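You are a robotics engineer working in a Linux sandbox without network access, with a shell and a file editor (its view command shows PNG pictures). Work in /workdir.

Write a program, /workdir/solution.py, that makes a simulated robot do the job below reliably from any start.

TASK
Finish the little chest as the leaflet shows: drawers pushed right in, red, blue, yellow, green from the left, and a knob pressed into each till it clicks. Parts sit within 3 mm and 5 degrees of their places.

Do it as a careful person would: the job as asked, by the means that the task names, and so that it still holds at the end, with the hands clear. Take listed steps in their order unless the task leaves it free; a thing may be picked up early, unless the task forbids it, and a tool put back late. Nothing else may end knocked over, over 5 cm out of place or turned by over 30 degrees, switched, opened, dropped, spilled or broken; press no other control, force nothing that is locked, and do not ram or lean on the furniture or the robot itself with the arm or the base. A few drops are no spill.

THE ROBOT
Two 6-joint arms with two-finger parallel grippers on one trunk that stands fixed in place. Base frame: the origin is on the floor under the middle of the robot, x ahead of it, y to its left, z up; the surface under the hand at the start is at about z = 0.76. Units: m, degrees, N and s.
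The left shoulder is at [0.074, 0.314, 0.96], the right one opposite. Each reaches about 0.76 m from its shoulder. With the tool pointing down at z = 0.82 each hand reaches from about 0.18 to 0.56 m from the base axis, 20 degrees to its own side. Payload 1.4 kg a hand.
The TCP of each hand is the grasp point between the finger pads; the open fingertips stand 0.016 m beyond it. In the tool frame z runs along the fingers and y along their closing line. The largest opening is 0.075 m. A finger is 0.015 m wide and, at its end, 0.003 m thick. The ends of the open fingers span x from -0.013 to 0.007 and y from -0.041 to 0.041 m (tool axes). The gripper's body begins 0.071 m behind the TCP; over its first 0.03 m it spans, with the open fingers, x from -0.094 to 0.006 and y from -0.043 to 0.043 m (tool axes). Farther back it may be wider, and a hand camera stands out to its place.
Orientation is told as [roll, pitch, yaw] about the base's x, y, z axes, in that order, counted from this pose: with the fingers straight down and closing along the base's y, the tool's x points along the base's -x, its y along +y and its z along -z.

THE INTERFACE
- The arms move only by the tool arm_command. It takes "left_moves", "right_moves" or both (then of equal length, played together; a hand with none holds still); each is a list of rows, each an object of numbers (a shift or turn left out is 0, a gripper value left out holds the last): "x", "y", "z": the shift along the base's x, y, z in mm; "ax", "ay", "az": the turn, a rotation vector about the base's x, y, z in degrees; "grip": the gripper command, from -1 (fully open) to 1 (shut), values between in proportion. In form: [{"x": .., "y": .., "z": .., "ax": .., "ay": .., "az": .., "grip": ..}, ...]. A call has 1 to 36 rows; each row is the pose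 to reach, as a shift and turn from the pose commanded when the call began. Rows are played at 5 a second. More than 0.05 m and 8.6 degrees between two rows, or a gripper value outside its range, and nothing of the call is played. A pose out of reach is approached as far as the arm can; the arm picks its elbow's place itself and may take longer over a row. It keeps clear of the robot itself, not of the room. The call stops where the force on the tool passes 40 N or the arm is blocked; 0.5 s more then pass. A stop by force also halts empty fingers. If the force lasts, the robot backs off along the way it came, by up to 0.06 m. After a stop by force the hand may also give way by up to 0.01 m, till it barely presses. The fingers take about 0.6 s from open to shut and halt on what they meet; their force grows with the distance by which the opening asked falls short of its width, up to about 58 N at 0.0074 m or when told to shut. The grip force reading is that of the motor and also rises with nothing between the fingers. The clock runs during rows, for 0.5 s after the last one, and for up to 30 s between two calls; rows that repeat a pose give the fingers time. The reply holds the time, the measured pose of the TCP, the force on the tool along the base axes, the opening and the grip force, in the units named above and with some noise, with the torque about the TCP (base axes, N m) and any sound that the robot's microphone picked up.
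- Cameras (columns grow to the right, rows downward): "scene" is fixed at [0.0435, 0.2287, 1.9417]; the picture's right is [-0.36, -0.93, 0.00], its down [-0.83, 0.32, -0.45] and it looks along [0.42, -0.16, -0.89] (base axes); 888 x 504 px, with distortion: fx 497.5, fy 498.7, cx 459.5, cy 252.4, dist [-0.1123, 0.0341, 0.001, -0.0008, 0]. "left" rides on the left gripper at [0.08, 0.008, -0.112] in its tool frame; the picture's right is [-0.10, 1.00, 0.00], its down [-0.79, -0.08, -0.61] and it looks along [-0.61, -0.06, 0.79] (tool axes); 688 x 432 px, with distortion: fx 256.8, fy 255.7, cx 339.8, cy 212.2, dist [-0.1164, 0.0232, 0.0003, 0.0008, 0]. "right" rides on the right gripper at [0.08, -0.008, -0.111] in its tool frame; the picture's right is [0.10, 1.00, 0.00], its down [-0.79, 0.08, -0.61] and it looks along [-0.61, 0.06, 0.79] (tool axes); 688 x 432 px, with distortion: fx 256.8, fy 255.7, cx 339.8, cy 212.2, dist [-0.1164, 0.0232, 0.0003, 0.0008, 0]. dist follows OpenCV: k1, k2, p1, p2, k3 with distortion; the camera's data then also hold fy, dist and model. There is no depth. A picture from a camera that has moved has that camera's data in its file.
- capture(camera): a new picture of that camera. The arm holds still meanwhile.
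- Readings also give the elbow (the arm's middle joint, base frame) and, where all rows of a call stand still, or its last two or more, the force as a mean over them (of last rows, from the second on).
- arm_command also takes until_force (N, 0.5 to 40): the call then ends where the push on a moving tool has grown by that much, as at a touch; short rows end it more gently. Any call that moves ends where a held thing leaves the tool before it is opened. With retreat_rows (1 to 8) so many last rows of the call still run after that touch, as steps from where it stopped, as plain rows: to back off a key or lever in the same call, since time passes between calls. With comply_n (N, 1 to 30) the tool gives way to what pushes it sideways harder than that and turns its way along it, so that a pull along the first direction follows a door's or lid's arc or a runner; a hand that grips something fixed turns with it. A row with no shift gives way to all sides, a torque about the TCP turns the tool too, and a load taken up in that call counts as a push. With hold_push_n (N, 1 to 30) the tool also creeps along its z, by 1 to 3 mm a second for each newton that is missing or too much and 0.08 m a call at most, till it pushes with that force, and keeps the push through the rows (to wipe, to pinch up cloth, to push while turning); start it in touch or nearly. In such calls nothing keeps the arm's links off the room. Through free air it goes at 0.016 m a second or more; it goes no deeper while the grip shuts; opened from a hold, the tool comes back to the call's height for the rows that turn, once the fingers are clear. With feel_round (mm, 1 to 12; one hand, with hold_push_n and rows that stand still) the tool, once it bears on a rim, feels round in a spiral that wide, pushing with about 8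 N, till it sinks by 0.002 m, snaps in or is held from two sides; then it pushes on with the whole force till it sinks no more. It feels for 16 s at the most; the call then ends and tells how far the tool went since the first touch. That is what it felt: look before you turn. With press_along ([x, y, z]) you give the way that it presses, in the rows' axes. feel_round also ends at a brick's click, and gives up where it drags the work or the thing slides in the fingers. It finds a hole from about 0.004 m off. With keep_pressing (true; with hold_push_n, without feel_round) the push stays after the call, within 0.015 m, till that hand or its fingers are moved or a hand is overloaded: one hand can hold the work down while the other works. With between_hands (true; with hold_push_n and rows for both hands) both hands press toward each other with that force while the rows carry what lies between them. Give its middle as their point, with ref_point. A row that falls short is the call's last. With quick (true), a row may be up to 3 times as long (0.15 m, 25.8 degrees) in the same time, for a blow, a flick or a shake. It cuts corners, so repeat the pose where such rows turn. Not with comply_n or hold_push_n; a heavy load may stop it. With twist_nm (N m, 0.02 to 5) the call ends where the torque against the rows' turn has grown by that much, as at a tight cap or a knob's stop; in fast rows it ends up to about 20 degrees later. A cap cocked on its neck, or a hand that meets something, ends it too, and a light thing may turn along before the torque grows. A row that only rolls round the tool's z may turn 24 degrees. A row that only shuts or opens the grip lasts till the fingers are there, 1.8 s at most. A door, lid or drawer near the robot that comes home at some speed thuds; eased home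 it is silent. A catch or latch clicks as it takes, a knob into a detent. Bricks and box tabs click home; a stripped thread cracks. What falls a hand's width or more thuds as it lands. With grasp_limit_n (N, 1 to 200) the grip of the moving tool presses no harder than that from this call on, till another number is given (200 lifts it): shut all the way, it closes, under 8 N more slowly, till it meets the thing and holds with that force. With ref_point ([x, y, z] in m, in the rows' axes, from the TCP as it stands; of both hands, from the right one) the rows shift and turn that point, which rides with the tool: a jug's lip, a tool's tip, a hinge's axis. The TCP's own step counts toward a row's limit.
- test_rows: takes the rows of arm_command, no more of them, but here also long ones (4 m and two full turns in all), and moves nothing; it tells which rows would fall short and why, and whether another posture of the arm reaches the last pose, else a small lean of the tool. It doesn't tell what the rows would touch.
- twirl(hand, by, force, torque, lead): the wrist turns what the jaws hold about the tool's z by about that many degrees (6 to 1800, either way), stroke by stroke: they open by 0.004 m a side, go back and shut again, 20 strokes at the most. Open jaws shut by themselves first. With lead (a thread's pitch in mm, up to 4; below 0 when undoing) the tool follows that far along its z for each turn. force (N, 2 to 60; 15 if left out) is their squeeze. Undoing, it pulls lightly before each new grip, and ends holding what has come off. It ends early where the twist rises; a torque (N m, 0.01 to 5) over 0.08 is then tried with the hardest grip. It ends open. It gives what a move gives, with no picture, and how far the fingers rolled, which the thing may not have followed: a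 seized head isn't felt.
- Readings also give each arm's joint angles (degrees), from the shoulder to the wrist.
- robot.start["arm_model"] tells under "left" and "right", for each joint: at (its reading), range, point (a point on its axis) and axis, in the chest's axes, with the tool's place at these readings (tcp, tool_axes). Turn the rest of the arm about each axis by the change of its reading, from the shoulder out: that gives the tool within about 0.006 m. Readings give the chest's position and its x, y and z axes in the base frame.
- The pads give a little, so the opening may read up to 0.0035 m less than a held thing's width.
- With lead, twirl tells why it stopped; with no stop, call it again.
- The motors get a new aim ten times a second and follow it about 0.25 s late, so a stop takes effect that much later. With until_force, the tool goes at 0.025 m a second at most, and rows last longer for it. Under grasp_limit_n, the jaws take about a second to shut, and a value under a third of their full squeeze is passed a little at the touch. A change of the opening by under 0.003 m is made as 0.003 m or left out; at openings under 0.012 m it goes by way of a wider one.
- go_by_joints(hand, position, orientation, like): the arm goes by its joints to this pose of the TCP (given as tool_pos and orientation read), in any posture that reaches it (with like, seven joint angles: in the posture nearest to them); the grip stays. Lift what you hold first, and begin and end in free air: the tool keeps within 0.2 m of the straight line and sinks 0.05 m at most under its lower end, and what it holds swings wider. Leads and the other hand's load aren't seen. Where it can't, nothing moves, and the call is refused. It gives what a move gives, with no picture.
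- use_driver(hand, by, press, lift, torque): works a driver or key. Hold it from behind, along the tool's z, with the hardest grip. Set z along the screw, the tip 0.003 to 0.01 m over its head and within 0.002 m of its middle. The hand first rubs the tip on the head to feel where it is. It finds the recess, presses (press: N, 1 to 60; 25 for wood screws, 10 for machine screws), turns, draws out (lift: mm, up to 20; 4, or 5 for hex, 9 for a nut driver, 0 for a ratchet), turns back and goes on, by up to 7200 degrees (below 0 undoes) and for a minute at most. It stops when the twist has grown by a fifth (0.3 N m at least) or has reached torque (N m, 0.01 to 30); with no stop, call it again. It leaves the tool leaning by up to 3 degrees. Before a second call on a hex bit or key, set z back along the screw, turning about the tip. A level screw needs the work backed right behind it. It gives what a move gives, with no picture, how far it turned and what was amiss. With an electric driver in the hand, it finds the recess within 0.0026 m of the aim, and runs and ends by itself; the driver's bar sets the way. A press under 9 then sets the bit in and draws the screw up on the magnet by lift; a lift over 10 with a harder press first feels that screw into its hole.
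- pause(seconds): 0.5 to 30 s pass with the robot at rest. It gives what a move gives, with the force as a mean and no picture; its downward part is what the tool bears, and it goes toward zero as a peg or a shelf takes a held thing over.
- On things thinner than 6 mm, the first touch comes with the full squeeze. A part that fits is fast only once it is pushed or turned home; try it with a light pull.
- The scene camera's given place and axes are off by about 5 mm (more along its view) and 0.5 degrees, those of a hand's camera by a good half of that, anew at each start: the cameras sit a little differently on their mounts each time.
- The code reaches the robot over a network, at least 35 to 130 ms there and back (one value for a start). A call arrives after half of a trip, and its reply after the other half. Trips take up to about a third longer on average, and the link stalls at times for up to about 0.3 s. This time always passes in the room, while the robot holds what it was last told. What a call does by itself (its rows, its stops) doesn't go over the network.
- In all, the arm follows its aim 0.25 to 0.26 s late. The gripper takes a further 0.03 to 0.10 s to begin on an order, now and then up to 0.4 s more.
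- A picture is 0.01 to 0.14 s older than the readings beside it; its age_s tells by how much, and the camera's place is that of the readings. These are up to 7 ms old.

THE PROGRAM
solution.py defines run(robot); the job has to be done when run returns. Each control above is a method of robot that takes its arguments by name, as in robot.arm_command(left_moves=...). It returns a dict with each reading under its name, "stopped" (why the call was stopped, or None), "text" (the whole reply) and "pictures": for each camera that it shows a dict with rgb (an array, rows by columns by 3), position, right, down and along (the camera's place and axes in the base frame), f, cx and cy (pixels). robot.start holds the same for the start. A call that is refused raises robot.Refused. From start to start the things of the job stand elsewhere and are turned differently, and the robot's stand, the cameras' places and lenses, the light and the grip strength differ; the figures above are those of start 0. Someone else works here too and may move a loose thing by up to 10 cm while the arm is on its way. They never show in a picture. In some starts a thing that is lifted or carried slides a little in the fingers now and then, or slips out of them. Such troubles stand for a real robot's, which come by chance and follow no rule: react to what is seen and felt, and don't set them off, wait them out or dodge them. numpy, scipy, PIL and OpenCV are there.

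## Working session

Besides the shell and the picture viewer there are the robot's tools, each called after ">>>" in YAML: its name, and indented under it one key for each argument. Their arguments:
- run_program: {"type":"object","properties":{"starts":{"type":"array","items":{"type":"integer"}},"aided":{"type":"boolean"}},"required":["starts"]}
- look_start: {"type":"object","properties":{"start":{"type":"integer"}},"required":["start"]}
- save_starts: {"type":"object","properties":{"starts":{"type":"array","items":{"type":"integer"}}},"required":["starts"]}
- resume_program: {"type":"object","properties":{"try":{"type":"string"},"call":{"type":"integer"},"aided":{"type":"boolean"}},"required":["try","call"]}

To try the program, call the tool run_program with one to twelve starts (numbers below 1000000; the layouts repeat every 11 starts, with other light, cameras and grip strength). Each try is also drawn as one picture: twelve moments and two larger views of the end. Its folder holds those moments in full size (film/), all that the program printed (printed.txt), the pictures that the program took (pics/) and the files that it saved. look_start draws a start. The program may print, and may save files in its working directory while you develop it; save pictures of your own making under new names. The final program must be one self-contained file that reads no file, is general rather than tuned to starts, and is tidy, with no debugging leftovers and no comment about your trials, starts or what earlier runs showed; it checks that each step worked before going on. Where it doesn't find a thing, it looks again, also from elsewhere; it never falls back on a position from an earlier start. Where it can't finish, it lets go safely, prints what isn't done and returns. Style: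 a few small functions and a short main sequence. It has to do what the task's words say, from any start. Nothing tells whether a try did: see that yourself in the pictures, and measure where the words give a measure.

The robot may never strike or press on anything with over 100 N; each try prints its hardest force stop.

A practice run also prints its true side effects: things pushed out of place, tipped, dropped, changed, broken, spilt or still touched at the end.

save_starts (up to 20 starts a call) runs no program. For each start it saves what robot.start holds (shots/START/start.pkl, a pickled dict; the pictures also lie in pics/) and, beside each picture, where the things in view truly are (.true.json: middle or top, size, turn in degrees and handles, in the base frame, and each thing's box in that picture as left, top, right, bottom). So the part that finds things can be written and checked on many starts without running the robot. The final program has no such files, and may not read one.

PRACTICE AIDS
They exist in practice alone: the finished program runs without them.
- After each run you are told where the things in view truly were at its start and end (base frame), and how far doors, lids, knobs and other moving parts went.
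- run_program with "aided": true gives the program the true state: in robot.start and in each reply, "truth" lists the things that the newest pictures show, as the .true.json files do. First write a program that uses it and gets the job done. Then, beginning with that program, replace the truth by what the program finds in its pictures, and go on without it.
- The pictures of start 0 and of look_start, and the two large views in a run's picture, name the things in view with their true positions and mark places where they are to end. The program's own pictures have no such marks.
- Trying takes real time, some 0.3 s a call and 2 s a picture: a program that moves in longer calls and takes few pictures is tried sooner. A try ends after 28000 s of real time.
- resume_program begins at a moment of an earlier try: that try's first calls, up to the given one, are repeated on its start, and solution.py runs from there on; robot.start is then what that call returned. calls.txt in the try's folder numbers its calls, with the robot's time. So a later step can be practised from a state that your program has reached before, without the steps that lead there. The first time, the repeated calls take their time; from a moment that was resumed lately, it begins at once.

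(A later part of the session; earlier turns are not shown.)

>>> run_program:
  starts: [3001,3002,3003,3004,3005,3006,3007,3008,3009,3010,3011]

```text
start 3001: the program ran to its end; ended at 439 s after 221 calls; force stops 0; side effects: none; picture: runs/033_start3001/film.png
truly, at the start (base frame, m): red drawer middle [0.418, -0.22, 0.821], turned -90.0 degrees; blue drawer middle [0.418, -0.305, 0.821], turned -90.0 degrees; yellow drawer middle [0.418, 0.18, 0.821], turned -90.0 degrees; green drawer middle [0.418, 0.265, 0.821], turned -90.0 degrees; drawer knob middle [0.518, 0.255, 0.832], turned -90.0 degrees; drawer knob middle [0.518, 0.19, 0.832], turned -90.0 degrees; drawer knob middle [0.518, -0.23, 0.832], turned -90.0 degrees; drawer knob middle [0.518, -0.295, 0.832], turned -90.0 degrees; mixing cup middle [0.582, 0.358, 0.795], turned -90.0 degrees; paint cup middle [0.57, 0.45, 0.79], turned -90.0 degrees; drying box door middle [0.651, -0.226, 0.887], turned to 0.0 degrees (shut 0.0, open 110.0); drying box knob middle [0.644, -0.404, 0.84], turned to -35.0 degrees (shut -35.0, open 35.0); chest work board middle [0.455, -0.02, 0.805], turned -90.0 degrees; small chest middle [0.495, -0.02, 0.834], turned -90.0 degrees; bead bowl middle [0.7, 0.34, 0.783], turned -90.0 degrees; glue bowl middle [0.57, 0.565, 0.78], turned -90.0 degrees
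truly, at the end (base frame, m): red drawer middle [0.493, 0.071, 0.839], turned -90.0 degrees; blue drawer middle [0.493, 0.011, 0.839], turned -90.0 degrees; yellow drawer middle [0.493, -0.051, 0.839], turned -90.0 degrees; green drawer middle [0.493, -0.112, 0.839], turned -90.0 degrees; drawer knob middle [0.453, 0.011, 0.839], turned -90.0 degrees; drawer knob middle [0.453, 0.071, 0.839], turned -90.0 degrees; drawer knob middle [0.453, -0.112, 0.839], turned -90.0 degrees; drawer knob middle [0.453, -0.051, 0.839], turned -90.0 degrees; drying box plug middle [0.57, -0.598, 0.92], turned -180.0 degrees; paint cup middle [0.57, 0.45, 0.79], turned -90.0 degrees; mixing cup middle [0.582, 0.358, 0.795], turned -90.0 degrees; glue bowl middle [0.57, 0.565, 0.78], turned -90.0 degrees; drying box cord middle [0.622, -0.54, 0.791]; drying box knob middle [0.644, -0.404, 0.84], turned to -35.0 degrees (shut -35.0, open 35.0); bead jar lid middle [0.72, 0.46, 0.847], turned -90.0 degrees; 34 mm flat brush middle [0.328, 0.752, 0.774], turned -155.0 degrees
truly, parts that move: drying box door turns from 0 (shut) to 110 (open) degrees: 0 at the start, 0 to 0 on the way, 0 at the end; drying box knob turns from -35 (shut) to 35 (open) degrees: -35 at the start, -35 to -35 on the way, -35 at the end
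Trouble: the blue drawer is not where it was
The chest is finished.

start 3002: the program ran to its end; ended at 438 s after 218 calls; force stops 0; side effects: none; picture: runs/033_start3002/film.png
truly, at the start (base frame, m): red drawer middle [0.418, -0.22, 0.821], turned -90.0 degrees; blue drawer middle [0.418, -0.305, 0.821], turned -90.0 degrees; yellow drawer middle [0.418, 0.18, 0.821], turned -90.0 degrees; green drawer middle [0.418, 0.265, 0.821], turned -90.0 degrees; drawer knob middle [0.518, 0.255, 0.832], turned -90.0 degrees; drawer knob middle [0.518, 0.19, 0.832], turned -90.0 degrees; drawer knob middle [0.518, -0.23, 0.832], turned -90.0 degrees; drawer knob middle [0.518, -0.295, 0.832], turned -90.0 degrees; mixing cup middle [0.582, 0.358, 0.795], turned -90.0 degrees; paint cup middle [0.57, 0.45, 0.79], turned -90.0 degrees; drying box door middle [0.651, -0.226, 0.887], turned to 0.0 degrees (shut 0.0, open 110.0); drying box knob middle [0.644, -0.404, 0.84], turned to -35.0 degrees (shut -35.0, open 35.0); chest work board middle [0.455, -0.02, 0.805], turned -90.0 degrees; small chest middle [0.495, -0.02, 0.834], turned -90.0 degrees; bead bowl middle [0.7, 0.34, 0.783], turned -90.0 degrees; drying box plug middle [0.57, -0.598, 0.92], turned -180.0 degrees
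truly, at the end (base frame, m): red drawer middle [0.493, 0.072, 0.839], turned -90.0 degrees; blue drawer middle [0.493, 0.01, 0.839], turned -90.0 degrees; yellow drawer middle [0.493, -0.051, 0.839], turned -90.0 degrees; green drawer middle [0.493, -0.112, 0.839], turned -90.0 degrees; drawer knob middle [0.453, 0.01, 0.839], turned -90.0 degrees; drawer knob middle [0.453, 0.072, 0.839], turned -90.0 degrees; drawer knob middle [0.453, -0.112, 0.839], turned -90.0 degrees; drawer knob middle [0.453, -0.051, 0.839], turned -90.0 degrees; drying box plug middle [0.57, -0.598, 0.92], turned -180.0 degrees; paint cup middle [0.57, 0.45, 0.79], turned -90.0 degrees; mixing cup middle [0.582, 0.358, 0.795], turned -90.0 degrees; glue bowl middle [0.57, 0.565, 0.78], turned -90.0 degrees; drying box knob middle [0.644, -0.404, 0.84], turned to -35.0 degrees (shut -35.0, open 35.0); drying box cord middle [0.622, -0.54, 0.791]; bead jar lid middle [0.72, 0.46, 0.847], turned -90.0 degrees; 34 mm flat brush middle [0.328, 0.752, 0.774], turned -155.0 degrees
truly, parts that move: drying box door turns from 0 (shut) to 110 (open) degrees: 0 at the start, 0 to 0 on the way, 0 at the end; drying box knob turns from -35 (shut) to 35 (open) degrees: -35 at the start, -35 to -35 on the way, -35 at the end
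The chest is finished.

start 3003: the program ran to its end; ended at 405 s after 208 calls; force stops 0; side effects: none; picture: runs/033_start3003/film.png
truly, at the start (base frame, m): red drawer middle [0.418, -0.12, 0.821], turned -90.0 degrees; blue drawer middle [0.418, -0.205, 0.821], turned -90.0 degrees; yellow drawer middle [0.418, 0.28, 0.821], turned -90.0 degrees; green drawer middle [0.418, 0.365, 0.821], turned -90.0 degrees; drawer knob middle [0.518, 0.355, 0.832], turned -90.0 degrees; drawer knob middle [0.518, 0.29, 0.832], turned -90.0 degrees; drawer knob middle [0.518, -0.13, 0.832], turned -90.0 degrees; drawer knob middle [0.518, -0.195, 0.832], turned -90.0 degrees; drying box knob middle [0.644, -0.304, 0.84], turned to -35.0 degrees (shut -35.0, open 35.0); drying box plug middle [0.57, -0.498, 0.92], turned -180.0 degrees; drying box cord middle [0.622, -0.44, 0.791]; paint cup middle [0.57, 0.55, 0.79], turned -90.0 degrees; 34 mm flat brush middle [0.328, 0.852, 0.774], turned -155.0 degrees; drying box door middle [0.651, -0.126, 0.887], turned to 0.0 degrees (shut 0.0, open 110.0); glue bowl middle [0.57, 0.665, 0.78], turned -90.0 degrees; mixing cup middle [0.582, 0.458, 0.795], turned -90.0 degrees
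truly, at the end (base frame, m): red drawer middle [0.493, 0.172, 0.839], turned -90.0 degrees; blue drawer middle [0.493, 0.111, 0.839], turned -90.0 degrees; yellow drawer middle [0.493, 0.05, 0.839], turned -90.0 degrees; green drawer middle [0.493, -0.011, 0.839], turned -90.0 degrees; drawer knob middle [0.453, 0.111, 0.839], turned -90.0 degrees; drawer knob middle [0.453, 0.172, 0.839], turned -90.0 degrees; drawer knob middle [0.453, -0.011, 0.839], turned -90.0 degrees; drawer knob middle [0.453, 0.05, 0.839], turned -90.0 degrees; drying box plug middle [0.57, -0.498, 0.92], turned -180.0 degrees; paint cup middle [0.57, 0.55, 0.79], turned -90.0 degrees; mixing cup middle [0.582, 0.458, 0.795], turned -90.0 degrees; glue bowl middle [0.57, 0.665, 0.78], turned -90.0 degrees; drying box knob middle [0.644, -0.304, 0.84], turned to -35.0 degrees (shut -35.0, open 35.0); drying box cord middle [0.622, -0.44, 0.791]; bead jar lid middle [0.72, 0.56, 0.847], turned -90.0 degrees; bead bowl middle [0.7, 0.44, 0.783], turned -90.0 degrees
truly, parts that move: drying box knob turns from -35 (shut) to 35 (open) degrees: -35 at the start, -35 to -35 on the way, -35 at the end; drying box door turns from 0 (shut) to 110 (open) degrees: 0 at the start, 0 to 0 on the way, 0 at the end
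The chest is finished.

start 3004: the program ran to its end; ended at 457 s after 237 calls; force stops 0; side effects: none; picture: runs/033_start3004/film.png
truly, at the start (base frame, m): red drawer middle [0.468, -0.22, 0.821], turned -90.0 degrees; blue drawer middle [0.468, -0.305, 0.821], turned -90.0 degrees; yellow drawer middle [0.468, 0.18, 0.821], turned -90.0 degrees; green drawer middle [0.468, 0.265, 0.821], turned -90.0 degrees; drawer knob middle [0.568, 0.255, 0.832], turned -90.0 degrees; drawer knob middle [0.568, 0.19, 0.832], turned -90.0 degrees; drawer knob middle [0.568, -0.23, 0.832], turned -90.0 degrees; drawer knob middle [0.568, -0.295, 0.832], turned -90.0 degrees; mixing cup middle [0.632, 0.358, 0.795], turned -90.0 degrees; paint cup middle [0.62, 0.45, 0.79], turned -90.0 degrees; drying box door middle [0.701, -0.226, 0.887], turned to 0.0 degrees (shut 0.0, open 110.0); chest work board middle [0.505, -0.02, 0.805], turned -90.0 degrees; drying box knob middle [0.694, -0.404, 0.84], turned to -35.0 degrees (shut -35.0, open 35.0); small chest middle [0.545, -0.02, 0.834], turned -90.0 degrees; glue bowl middle [0.62, 0.565, 0.78], turned -90.0 degrees; drying box plug middle [0.62, -0.598, 0.92], turned -180.0 degrees
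truly, at the end (base frame, m): red drawer middle [0.543, 0.071, 0.839], turned -90.0 degrees; blue drawer middle [0.543, 0.01, 0.839], turned -90.0 degrees; yellow drawer middle [0.543, -0.051, 0.839], turned -90.0 degrees; green drawer middle [0.543, -0.112, 0.839], turned -90.0 degrees; drawer knob middle [0.503, 0.01, 0.839], turned -90.0 degrees; drawer knob middle [0.503, 0.071, 0.839], turned -90.0 degrees; drawer knob middle [0.503, -0.112, 0.839], turned -90.0 degrees; drawer knob middle [0.503, -0.051, 0.839], turned -90.0 degrees; drying box plug middle [0.62, -0.598, 0.92], turned -180.0 degrees; paint cup middle [0.62, 0.45, 0.79], turned -90.0 degrees; mixing cup middle [0.632, 0.358, 0.795], turned -90.0 degrees; drying box knob middle [0.694, -0.404, 0.84], turned to -35.0 degrees (shut -35.0, open 35.0); drying box cord middle [0.672, -0.54, 0.791]; glue bowl middle [0.62, 0.565, 0.78], turned -90.0 degrees; drying box door middle [0.701, -0.226, 0.887], turned to 0.0 degrees (shut 0.0, open 110.0); bead jar lid middle [0.77, 0.46, 0.847], turned -90.0 degrees
truly, parts that move: drying box door turns from 0 (shut) to 110 (open) degrees: 0 at the start, 0 to 0 on the way, 0 at the end; drying box knob turns from -35 (shut) to 35 (open) degrees: -35 at the start, -35 to -35 on the way, -35 at the end
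The chest is finished.

start 3005: the program ran to its end; ended at 403 s after 202 calls; force stops 0; side effects: none; picture: runs/033_start3005/film.png
truly, at the start (base frame, m): red drawer middle [0.418, -0.12, 0.821], turned -90.0 degrees; blue drawer middle [0.418, -0.205, 0.821], turned -90.0 degrees; yellow drawer middle [0.418, 0.28, 0.821], turned -90.0 degrees; green drawer middle [0.418, 0.365, 0.821], turned -90.0 degrees; drawer knob middle [0.518, 0.355, 0.832], turned -90.0 degrees; drawer knob middle [0.518, 0.29, 0.832], turned -90.0 degrees; drawer knob middle [0.518, -0.13, 0.832], turned -90.0 degrees; drawer knob middle [0.518, -0.195, 0.832], turned -90.0 degrees; drying box knob middle [0.644, -0.304, 0.84], turned to -35.0 degrees (shut -35.0, open 35.0); drying box plug middle [0.57, -0.498, 0.92], turned -180.0 degrees; drying box cord middle [0.622, -0.44, 0.791]; paint cup middle [0.57, 0.55, 0.79], turned -90.0 degrees; drying box door middle [0.651, -0.126, 0.887], turned to 0.0 degrees (shut 0.0, open 110.0); 34 mm flat brush middle [0.328, 0.852, 0.774], turned -155.0 degrees; glue bowl middle [0.57, 0.665, 0.78], turned -90.0 degrees; mixing cup middle [0.582, 0.458, 0.795], turned -90.0 degrees
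truly, at the end (base frame, m): red drawer middle [0.493, 0.171, 0.839], turned -90.0 degrees; blue drawer middle [0.493, 0.111, 0.839], turned -90.0 degrees; yellow drawer middle [0.493, 0.05, 0.839], turned -90.0 degrees; green drawer middle [0.493, -0.011, 0.839], turned -90.0 degrees; drawer knob middle [0.453, 0.111, 0.839], turned -90.0 degrees; drawer knob middle [0.453, 0.171, 0.839], turned -90.0 degrees; drawer knob middle [0.453, -0.011, 0.839], turned -90.0 degrees; drawer knob middle [0.453, 0.05, 0.839], turned -90.0 degrees; drying box plug middle [0.57, -0.498, 0.92], turned -180.0 degrees; paint cup middle [0.57, 0.55, 0.79], turned -90.0 degrees; mixing cup middle [0.582, 0.458, 0.795], turned -90.0 degrees; glue bowl middle [0.57, 0.665, 0.78], turned -90.0 degrees; drying box knob middle [0.644, -0.304, 0.84], turned to -35.0 degrees (shut -35.0, open 35.0); drying box cord middle [0.622, -0.44, 0.791]; bead jar lid middle [0.72, 0.56, 0.847], turned -90.0 degrees; drying box door middle [0.651, -0.126, 0.887], turned to 0.0 degrees (shut 0.0, open 110.0)
truly, parts that move: drying box knob turns from -35 (shut) to 35 (open) degrees: -35 at the start, -35 to -35 on the way, -35 at the end; drying box door turns from 0 (shut) to 110 (open) degrees: 0 at the start, 0 to 0 on the way, 0 at the end
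The chest is finished.

start 3006: the program ran to its end; ended at 462 s after 234 calls; force stops 0; side effects: none; picture: runs/033_start3006/film.png
truly, at the start (base frame, m): red drawer middle [0.418, -0.27, 0.821], turned -90.0 degrees; blue drawer middle [0.418, -0.355, 0.821], turned -90.0 degrees; yellow drawer middle [0.418, 0.13, 0.821], turned -90.0 degrees; green drawer middle [0.418, 0.215, 0.821], turned -90.0 degrees; drawer knob middle [0.518, 0.205, 0.832], turned -90.0 degrees; drawer knob middle [0.518, 0.14, 0.832], turned -90.0 degrees; drawer knob middle [0.518, -0.28, 0.832], turned -90.0 degrees; drawer knob middle [0.518, -0.345, 0.832], turned -90.0 degrees; mixing cup middle [0.582, 0.308, 0.795], turned -90.0 degrees; paint cup middle [0.57, 0.4, 0.79], turned -90.0 degrees; drying box plug middle [0.57, -0.648, 0.92], turned -180.0 degrees; glue bowl middle [0.57, 0.515, 0.78], turned -90.0 degrees; bead bowl middle [0.7, 0.29, 0.783], turned -90.0 degrees; drying box cord middle [0.622, -0.59, 0.791]; bead jar lid middle [0.72, 0.41, 0.847], turned -90.0 degrees; bead jar middle [0.72, 0.41, 0.805], turned -90.0 degrees
truly, at the end (base frame, m): red drawer middle [0.493, 0.022, 0.839], turned -90.0 degrees; blue drawer middle [0.493, -0.04, 0.839], turned -90.0 degrees; yellow drawer middle [0.493, -0.101, 0.839], turned -90.0 degrees; green drawer middle [0.493, -0.162, 0.839], turned -90.0 degrees; drawer knob middle [0.453, -0.04, 0.839], turned -90.0 degrees; drawer knob middle [0.453, 0.022, 0.839], turned -90.0 degrees; drawer knob middle [0.453, -0.162, 0.839], turned -90.0 degrees; drawer knob middle [0.453, -0.101, 0.839], turned -90.0 degrees; drying box plug middle [0.57, -0.648, 0.92], turned -180.0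 degrees; paint cup middle [0.57, 0.4, 0.79], turned -90.0 degrees; mixing cup middle [0.582, 0.308, 0.795], turned -90.0 degrees; glue bowl middle [0.57, 0.515, 0.78], turned -90.0 degrees; drying box knob middle [0.644, -0.454, 0.84], turned to -35.0 degrees (shut -35.0, open 35.0); drying box cord middle [0.622, -0.59, 0.791]; bead jar lid middle [0.72, 0.41, 0.847], turned -90.0 degrees; drying box door middle [0.651, -0.276, 0.887], turned to 0.0 degrees (shut 0.0, open 110.0)
truly, parts that move: drying box knob turns from -35 (shut) to 35 (open) degrees: -35 at the start, -35 to -35 on the way, -35 at the end; drying box door turns from 0 (shut) to 110 (open) degrees: 0 at the start, 0 to 0 on the way, 0 at the end
The chest is finished.

start 3007: the program ran to its end; ended at 414 s after 214 calls; force stops 0; side effects: none; picture: runs/033_start3007/film.png
truly, at the start (base frame, m): red drawer middle [0.418, -0.32, 0.821], turned -90.0 degrees; blue drawer middle [0.418, -0.405, 0.821], turned -90.0 degrees; yellow drawer middle [0.418, 0.08, 0.821], turned -90.0 degrees; green drawer middle [0.418, 0.165, 0.821], turned -90.0 degrees; drawer knob middle [0.518, 0.155, 0.832], turned -90.0 degrees; drawer knob middle [0.518, 0.09, 0.832], turned -90.0 degrees; drawer knob middle [0.518, -0.33, 0.832], turned -90.0 degrees; drawer knob middle [0.518, -0.395, 0.832], turned -90.0 degrees; paint cup middle [0.57, 0.35, 0.79], turned -90.0 degrees; chest work board middle [0.455, -0.12, 0.805], turned -90.0 degrees; small chest middle [0.495, -0.12, 0.834], turned -90.0 degrees; mixing cup middle [0.582, 0.258, 0.795], turned -90.0 degrees; drying box door middle [0.651, -0.326, 0.887], turned to 0.0 degrees (shut 0.0, open 110.0);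 glue bowl middle [0.57, 0.465, 0.78], turned -90.0 degrees; drying box knob middle [0.644, -0.504, 0.84], turned to -35.0 degrees (shut -35.0, open 35.0); bead bowl middle [0.7, 0.24, 0.783], turned -90.0 degrees
truly, at the end (base frame, m): red drawer middle [0.493, -0.029, 0.839], turned -90.0 degrees; blue drawer middle [0.493, -0.09, 0.839], turned -90.0 degrees; yellow drawer middle [0.493, -0.151, 0.839], turned -90.0 degrees; green drawer middle [0.493, -0.212, 0.839], turned -90.0 degrees; drawer knob middle [0.453, -0.09, 0.839], turned -90.0 degrees; drawer knob middle [0.453, -0.029, 0.839], turned -90.0 degrees; drawer knob middle [0.453, -0.212, 0.839], turned -90.0 degrees; drawer knob middle [0.453, -0.151, 0.839], turned -90.0 degrees; drying box plug middle [0.57, -0.698, 0.92], turned -180.0 degrees; paint cup middle [0.57, 0.35, 0.79], turned -90.0 degrees; mixing cup middle [0.582, 0.258, 0.795], turned -90.0 degrees; glue bowl middle [0.57, 0.465, 0.78], turned -90.0 degrees; drying box knob middle [0.644, -0.504, 0.84], turned to -35.0 degrees (shut -35.0, open 35.0); drying box cord middle [0.622, -0.64, 0.791]; bead jar lid middle [0.72, 0.36, 0.847], turned -90.0 degrees; 34 mm flat brush middle [0.328, 0.652, 0.774], turned -155.0 degrees
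truly, parts that move: drying box door turns from 0 (shut) to 110 (open) degrees: 0 at the start, 0 to 0 on the way, 0 at the end; drying box knob turns from -35 (shut) to 35 (open) degrees: -35 at the start, -35 to -35 on the way, -35 at the end
Trouble: the yellow drawer is not where it was
The chest is finished.

start 3008: the program ran to its end; ended at 437 s after 237 calls; force stops 0; side effects: none; picture: runs/033_start3008/film.png
truly, at the start (base frame, m): red drawer middle [0.468, -0.32, 0.821], turned -90.0 degrees; blue drawer middle [0.468, -0.405, 0.821], turned -90.0 degrees; yellow drawer middle [0.468, 0.08, 0.821], turned -90.0 degrees; green drawer middle [0.468, 0.165, 0.821], turned -90.0 degrees; drawer knob middle [0.568, 0.155, 0.832], turned -90.0 degrees; drawer knob middle [0.568, 0.09, 0.832], turned -90.0 degrees; drawer knob middle [0.568, -0.33, 0.832], turned -90.0 degrees; drawer knob middle [0.568, -0.395, 0.832], turned -90.0 degrees; paint cup middle [0.62, 0.35, 0.79], turned -90.0 degrees; mixing cup middle [0.632, 0.258, 0.795], turned -90.0 degrees; glue bowl middle [0.62, 0.465, 0.78], turned -90.0 degrees; drying box plug middle [0.62, -0.698, 0.92], turned -180.0 degrees; bead bowl middle [0.75, 0.24, 0.783], turned -90.0 degrees; 34 mm flat brush middle [0.378, 0.652, 0.774], turned -155.0 degrees; bead jar lid middle [0.77, 0.36, 0.847], turned -90.0 degrees; bead jar middle [0.77, 0.36, 0.805], turned -90.0 degrees
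truly, at the end (base frame, m): red drawer middle [0.543, -0.029, 0.839], turned -90.0 degrees; blue drawer middle [0.543, -0.09, 0.839], turned -90.0 degrees; yellow drawer middle [0.543, -0.151, 0.839], turned -90.0 degrees; green drawer middle [0.543, -0.212, 0.839], turned -90.0 degrees; drawer knob middle [0.503, -0.09, 0.839], turned -90.0 degrees; drawer knob middle [0.503, -0.029, 0.839], turned -90.0 degrees; drawer knob middle [0.503, -0.212, 0.839], turned -90.0 degrees; drawer knob middle [0.503, -0.151, 0.839], turned -90.0 degrees; drying box plug middle [0.62, -0.698, 0.92], turned -180.0 degrees; paint cup middle [0.62, 0.35, 0.79], turned -90.0 degrees; mixing cup middle [0.632, 0.258, 0.795], turned -90.0 degrees; glue bowl middle [0.62, 0.465, 0.78], turned -90.0 degrees; drying box knob middle [0.694, -0.504, 0.84], turned to -35.0 degrees (shut -35.0, open 35.0); drying box cord middle [0.672, -0.64, 0.791]; bead jar lid middle [0.77, 0.36, 0.847], turned -90.0 degrees; 34 mm flat brush middle [0.378, 0.652, 0.774], turned -155.0 degrees
truly, parts that move: drying box knob turns from -35 (shut) to 35 (open) degrees: -35 at the start, -35 to -35 on the way, -35 at the end; drying box door turns from 0 (shut) to 110 (open) degrees: 0 at the start, 0 to 0 on the way, 0 at the end
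Trouble: the blue drawer is not where it was
The chest is finished.

start 3009: the program ran to its end; ended at 450 s after 226 calls; force stops 0; side effects: none; picture: runs/033_start3009/film.png
truly, at the start (base frame, m): red drawer middle [0.468, -0.22, 0.821], turned -90.0 degrees; blue drawer middle [0.468, -0.305, 0.821], turned -90.0 degrees; yellow drawer middle [0.468, 0.18, 0.821], turned -90.0 degrees; green drawer middle [0.468, 0.265, 0.821], turned -90.0 degrees; drawer knob middle [0.568, 0.255, 0.832], turned -90.0 degrees; drawer knob middle [0.568, 0.19, 0.832], turned -90.0 degrees; drawer knob middle [0.568, -0.23, 0.832], turned -90.0 degrees; drawer knob middle [0.568, -0.295, 0.832], turned -90.0 degrees; mixing cup middle [0.632, 0.358, 0.795], turned -90.0 degrees; drying box door middle [0.701, -0.226, 0.887], turned to 0.0 degrees (shut 0.0, open 110.0); drying box knob middle [0.694, -0.404, 0.84], turned to -35.0 degrees (shut -35.0, open 35.0); chest work board middle [0.505, -0.02, 0.805], turned -90.0 degrees; small chest middle [0.545, -0.02, 0.834], turned -90.0 degrees; glue bowl middle [0.62, 0.565, 0.78], turned -90.0 degrees; drying box plug middle [0.62, -0.598, 0.92], turned -180.0 degrees; bead bowl middle [0.75, 0.34, 0.783], turned -90.0 degrees
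truly, at the end (base frame, m): red drawer middle [0.543, 0.072, 0.839], turned -90.0 degrees; blue drawer middle [0.543, 0.01, 0.839], turned -90.0 degrees; yellow drawer middle [0.543, -0.051, 0.839], turned -90.0 degrees; green drawer middle [0.543, -0.112, 0.839], turned -90.0 degrees; drawer knob middle [0.503, 0.01, 0.839], turned -90.0 degrees; drawer knob middle [0.503, 0.072, 0.839], turned -90.0 degrees; drawer knob middle [0.503, -0.112, 0.839], turned -90.0 degrees; drawer knob middle [0.503, -0.051, 0.839], turned -90.0 degrees; drying box plug middle [0.62, -0.598, 0.92], turned -180.0 degrees; paint cup middle [0.62, 0.45, 0.79], turned -90.0 degrees; mixing cup middle [0.632, 0.358, 0.795], turned -90.0 degrees; glue bowl middle [0.62, 0.565, 0.78], turned -90.0 degrees; drying box knob middle [0.694, -0.404, 0.84], turned to -35.0 degrees (shut -35.0, open 35.0); drying box cord middle [0.672, -0.54, 0.791]; bead jar lid middle [0.77, 0.46, 0.847], turned -90.0 degrees; 34 mm flat brush middle [0.378, 0.752, 0.774], turned -155.0 degrees
truly, parts that move: drying box door turns from 0 (shut) to 110 (open) degrees: 0 at the start, 0 to 0 on the way, 0 at the end; drying box knob turns from -35 (shut) to 35 (open) degrees: -35 at the start, -35 to -35 on the way, -35 at the end
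Trouble: the blue drawer is not where it was
The chest is finished.

start 3010: the program ran to its end; ended at 419 s after 201 calls; force stops 0; side effects: none; picture: runs/033_start3010/film.png
truly, at the start (base frame, m): red drawer middle [0.418, -0.22, 0.821], turned -90.0 degrees; blue drawer middle [0.418, -0.305, 0.821], turned -90.0 degrees; yellow drawer middle [0.418, 0.18, 0.821], turned -90.0 degrees; green drawer middle [0.418, 0.265, 0.821], turned -90.0 degrees; drawer knob middle [0.518, 0.255, 0.832], turned -90.0 degrees; drawer knob middle [0.518, 0.19, 0.832], turned -90.0 degrees; drawer knob middle [0.518, -0.23, 0.832], turned -90.0 degrees; drawer knob middle [0.518, -0.295, 0.832], turned -90.0 degrees; mixing cup middle [0.582, 0.358, 0.795], turned -90.0 degrees; paint cup middle [0.57, 0.45, 0.79], turned -90.0 degrees; drying box door middle [0.651, -0.226, 0.887], turned to 0.0 degrees (shut 0.0, open 110.0); drying box knob middle [0.644, -0.404, 0.84], turned to -35.0 degrees (shut -35.0, open 35.0); chest work board middle [0.455, -0.02, 0.805], turned -90.0 degrees; small chest middle [0.495, -0.02, 0.834], turned -90.0 degrees; bead bowl middle [0.7, 0.34, 0.783], turned -90.0 degrees; glue bowl middle [0.57, 0.565, 0.78], turned -90.0 degrees
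truly, at the end (base frame, m): red drawer middle [0.493, 0.072, 0.839], turned -90.0 degrees; blue drawer middle [0.493, 0.011, 0.839], turned -90.0 degrees; yellow drawer middle [0.493, -0.05, 0.839], turned -90.0 degrees; green drawer middle [0.493, -0.112, 0.839], turned -90.0 degrees; drawer knob middle [0.453, 0.011, 0.839], turned -90.0 degrees; drawer knob middle [0.453, 0.072, 0.839], turned -90.0 degrees; drawer knob middle [0.453, -0.112, 0.839], turned -90.0 degrees; drawer knob middle [0.453, -0.05, 0.839], turned -90.0 degrees; drying box plug middle [0.57, -0.598, 0.92], turned -180.0 degrees; paint cup middle [0.57, 0.45, 0.79], turned -90.0 degrees; mixing cup middle [0.582, 0.358, 0.795], turned -90.0 degrees; glue bowl middle [0.57, 0.565, 0.78], turned -90.0 degrees; drying box knob middle [0.644, -0.404, 0.84], turned to -35.0 degrees (shut -35.0, open 35.0); drying box cord middle [0.622, -0.54, 0.791]; bead jar lid middle [0.72, 0.46, 0.847], turned -90.0 degrees; 34 mm flat brush middle [0.328, 0.752, 0.774], turned -155.0 degrees
truly, parts that move: drying box door turns from 0 (shut) to 110 (open) degrees: 0 at the start, 0 to 0 on the way, 0 at the end; drying box knob turns from -35 (shut) to 35 (open) degrees: -35 at the start, -35 to -35 on the way, -35 at the end
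Trouble: the blue drawer is not where it was
The chest is finished.

start 3011: the program ran to its end; ended at 428 s after 216 calls; force stops 0; side effects: none; picture: runs/033_start3011/film.png
truly, at the start (base frame, m): red drawer middle [0.418, -0.17, 0.821], turned -90.0 degrees; blue drawer middle [0.418, -0.255, 0.821], turned -90.0 degrees; yellow drawer middle [0.418, 0.23, 0.821], turned -90.0 degrees; green drawer middle [0.418, 0.315, 0.821], turned -90.0 degrees; drawer knob middle [0.518, 0.305, 0.832], turned -90.0 degrees; drawer knob middle [0.518, 0.24, 0.832], turned -90.0 degrees; drawer knob middle [0.518, -0.18, 0.832], turned -90.0 degrees; drawer knob middle [0.518, -0.245, 0.832], turned -90.0 degrees; mixing cup middle [0.582, 0.408, 0.795], turned -90.0 degrees; drying box knob middle [0.644, -0.354, 0.84], turned to -35.0 degrees (shut -35.0, open 35.0); paint cup middle [0.57, 0.5, 0.79], turned -90.0 degrees; drying box door middle [0.651, -0.176, 0.887], turned to 0.0 degrees (shut 0.0, open 110.0); chest work board middle [0.455, 0.03, 0.805], turned -90.0 degrees; small chest middle [0.495, 0.03, 0.834], turned -90.0 degrees; drying box plug middle [0.57, -0.548, 0.92], turned -180.0 degrees; drying box cord middle [0.622, -0.49, 0.791]
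truly, at the end (base frame, m): red drawer middle [0.493, 0.121, 0.839], turned -90.0 degrees; blue drawer middle [0.493, 0.06, 0.839], turned -90.0 degrees; yellow drawer middle [0.493, -0.001, 0.839], turned -90.0 degrees; green drawer middle [0.493, -0.061, 0.839], turned -90.0 degrees; drawer knob middle [0.453, 0.06, 0.839], turned -90.0 degrees; drawer knob middle [0.453, 0.121, 0.839], turned -90.0 degrees; drawer knob middle [0.453, -0.061, 0.839], turned -90.0 degrees; drawer knob middle [0.453, -0.001, 0.839], turned -90.0 degrees; drying box plug middle [0.57, -0.548, 0.92], turned -180.0 degrees; paint cup middle [0.57, 0.5, 0.79], turned -90.0 degrees; mixing cup middle [0.582, 0.408, 0.795], turned -90.0 degrees; glue bowl middle [0.57, 0.615, 0.78], turned -90.0 degrees; drying box cord middle [0.622, -0.49, 0.791]; drying box knob middle [0.644, -0.354, 0.84], turned to -35.0 degrees (shut -35.0, open 35.0); bead jar lid middle [0.72, 0.51, 0.847], turned -90.0 degrees; 34 mm flat brush middle [0.328, 0.802, 0.774], turned -155.0 degrees
truly, parts that move: drying box knob turns from -35 (shut) to 35 (open) degrees: -35 at the start, -35 to -35 on the way, -35 at the end; drying box door turns from 0 (shut) to 110 (open) degrees: 0 at the start, 0 to 0 on the way, 0 at the end
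The chest is finished.
```

View /workdir/runs/033_start3008/film.png

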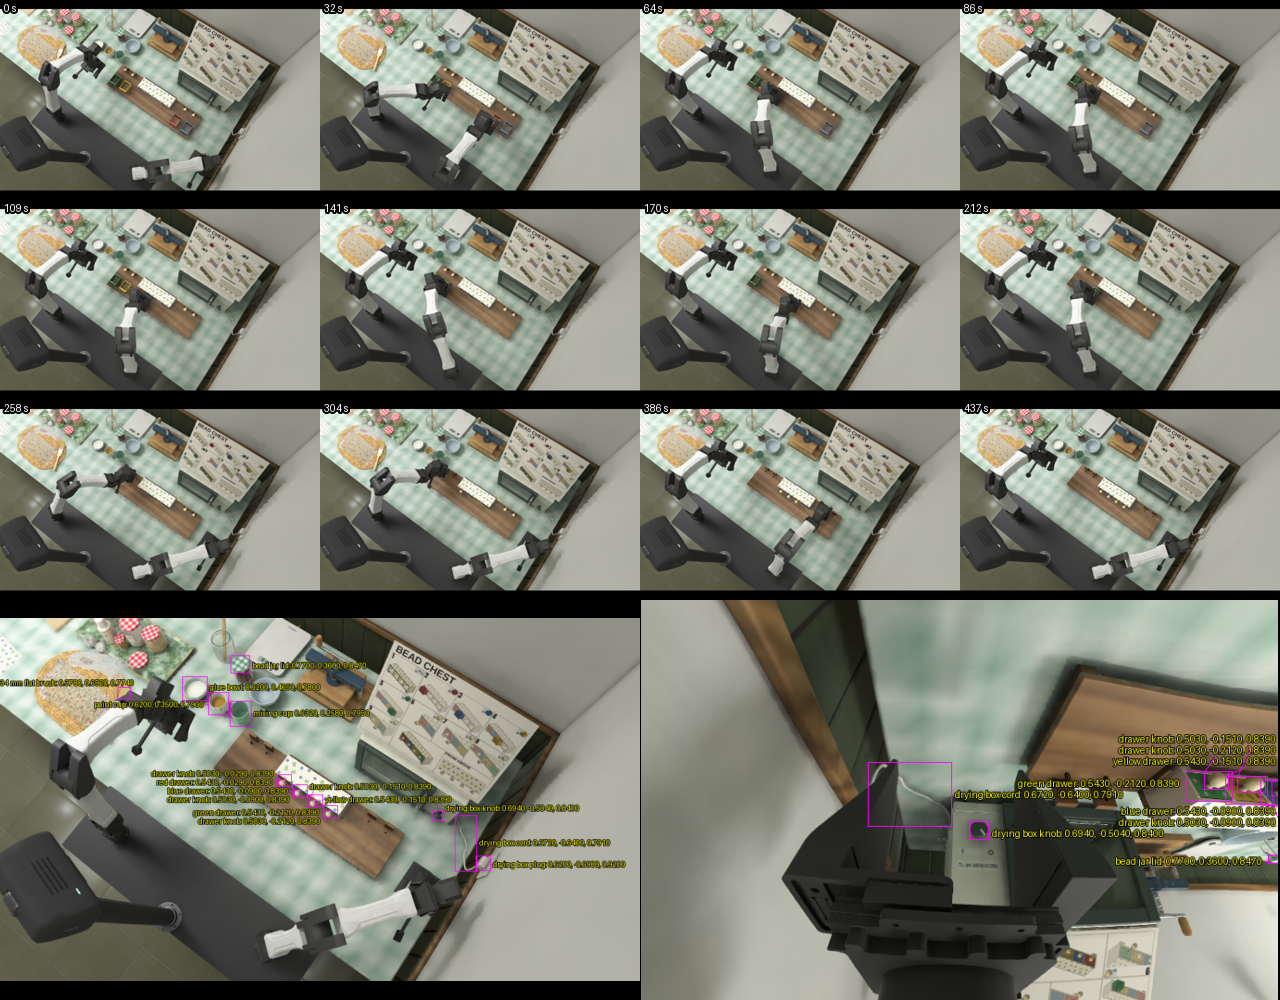

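```bash
cd /workdir/runs; ls 033_start3008; sed -n '150,153p' 033_start3008/calls.txt | cut -c1-200; for d in 033_*; do echo -n "$d $(grep -ci 'snap\|click' $d/calls.txt) ; "; done; echo; md5sum /workdir/solution.py; cp /workdir/solution.py /workdir/dev/final_v1.py
```

```text
calls.txt
film
film.png
pics
printed.txt
solution.py
150 300.4 s arm_command
151 300.5 s capture
152 302.2 s arm_command
153 302.3 s capture
033_start3001 0 ; 033_start3002 0 ; 033_start3003 0 ; 033_start3004 0 ; 033_start3005 0 ; 033_start3006 0 ; 033_start3007 0 ; 033_start3008 0 ; 033_start3009 0 ; 033_start3010 0 ; 033_start3011 0 ; 
58fb96929bb82bf368c537c6b063e53c  /workdir/solution.py
```

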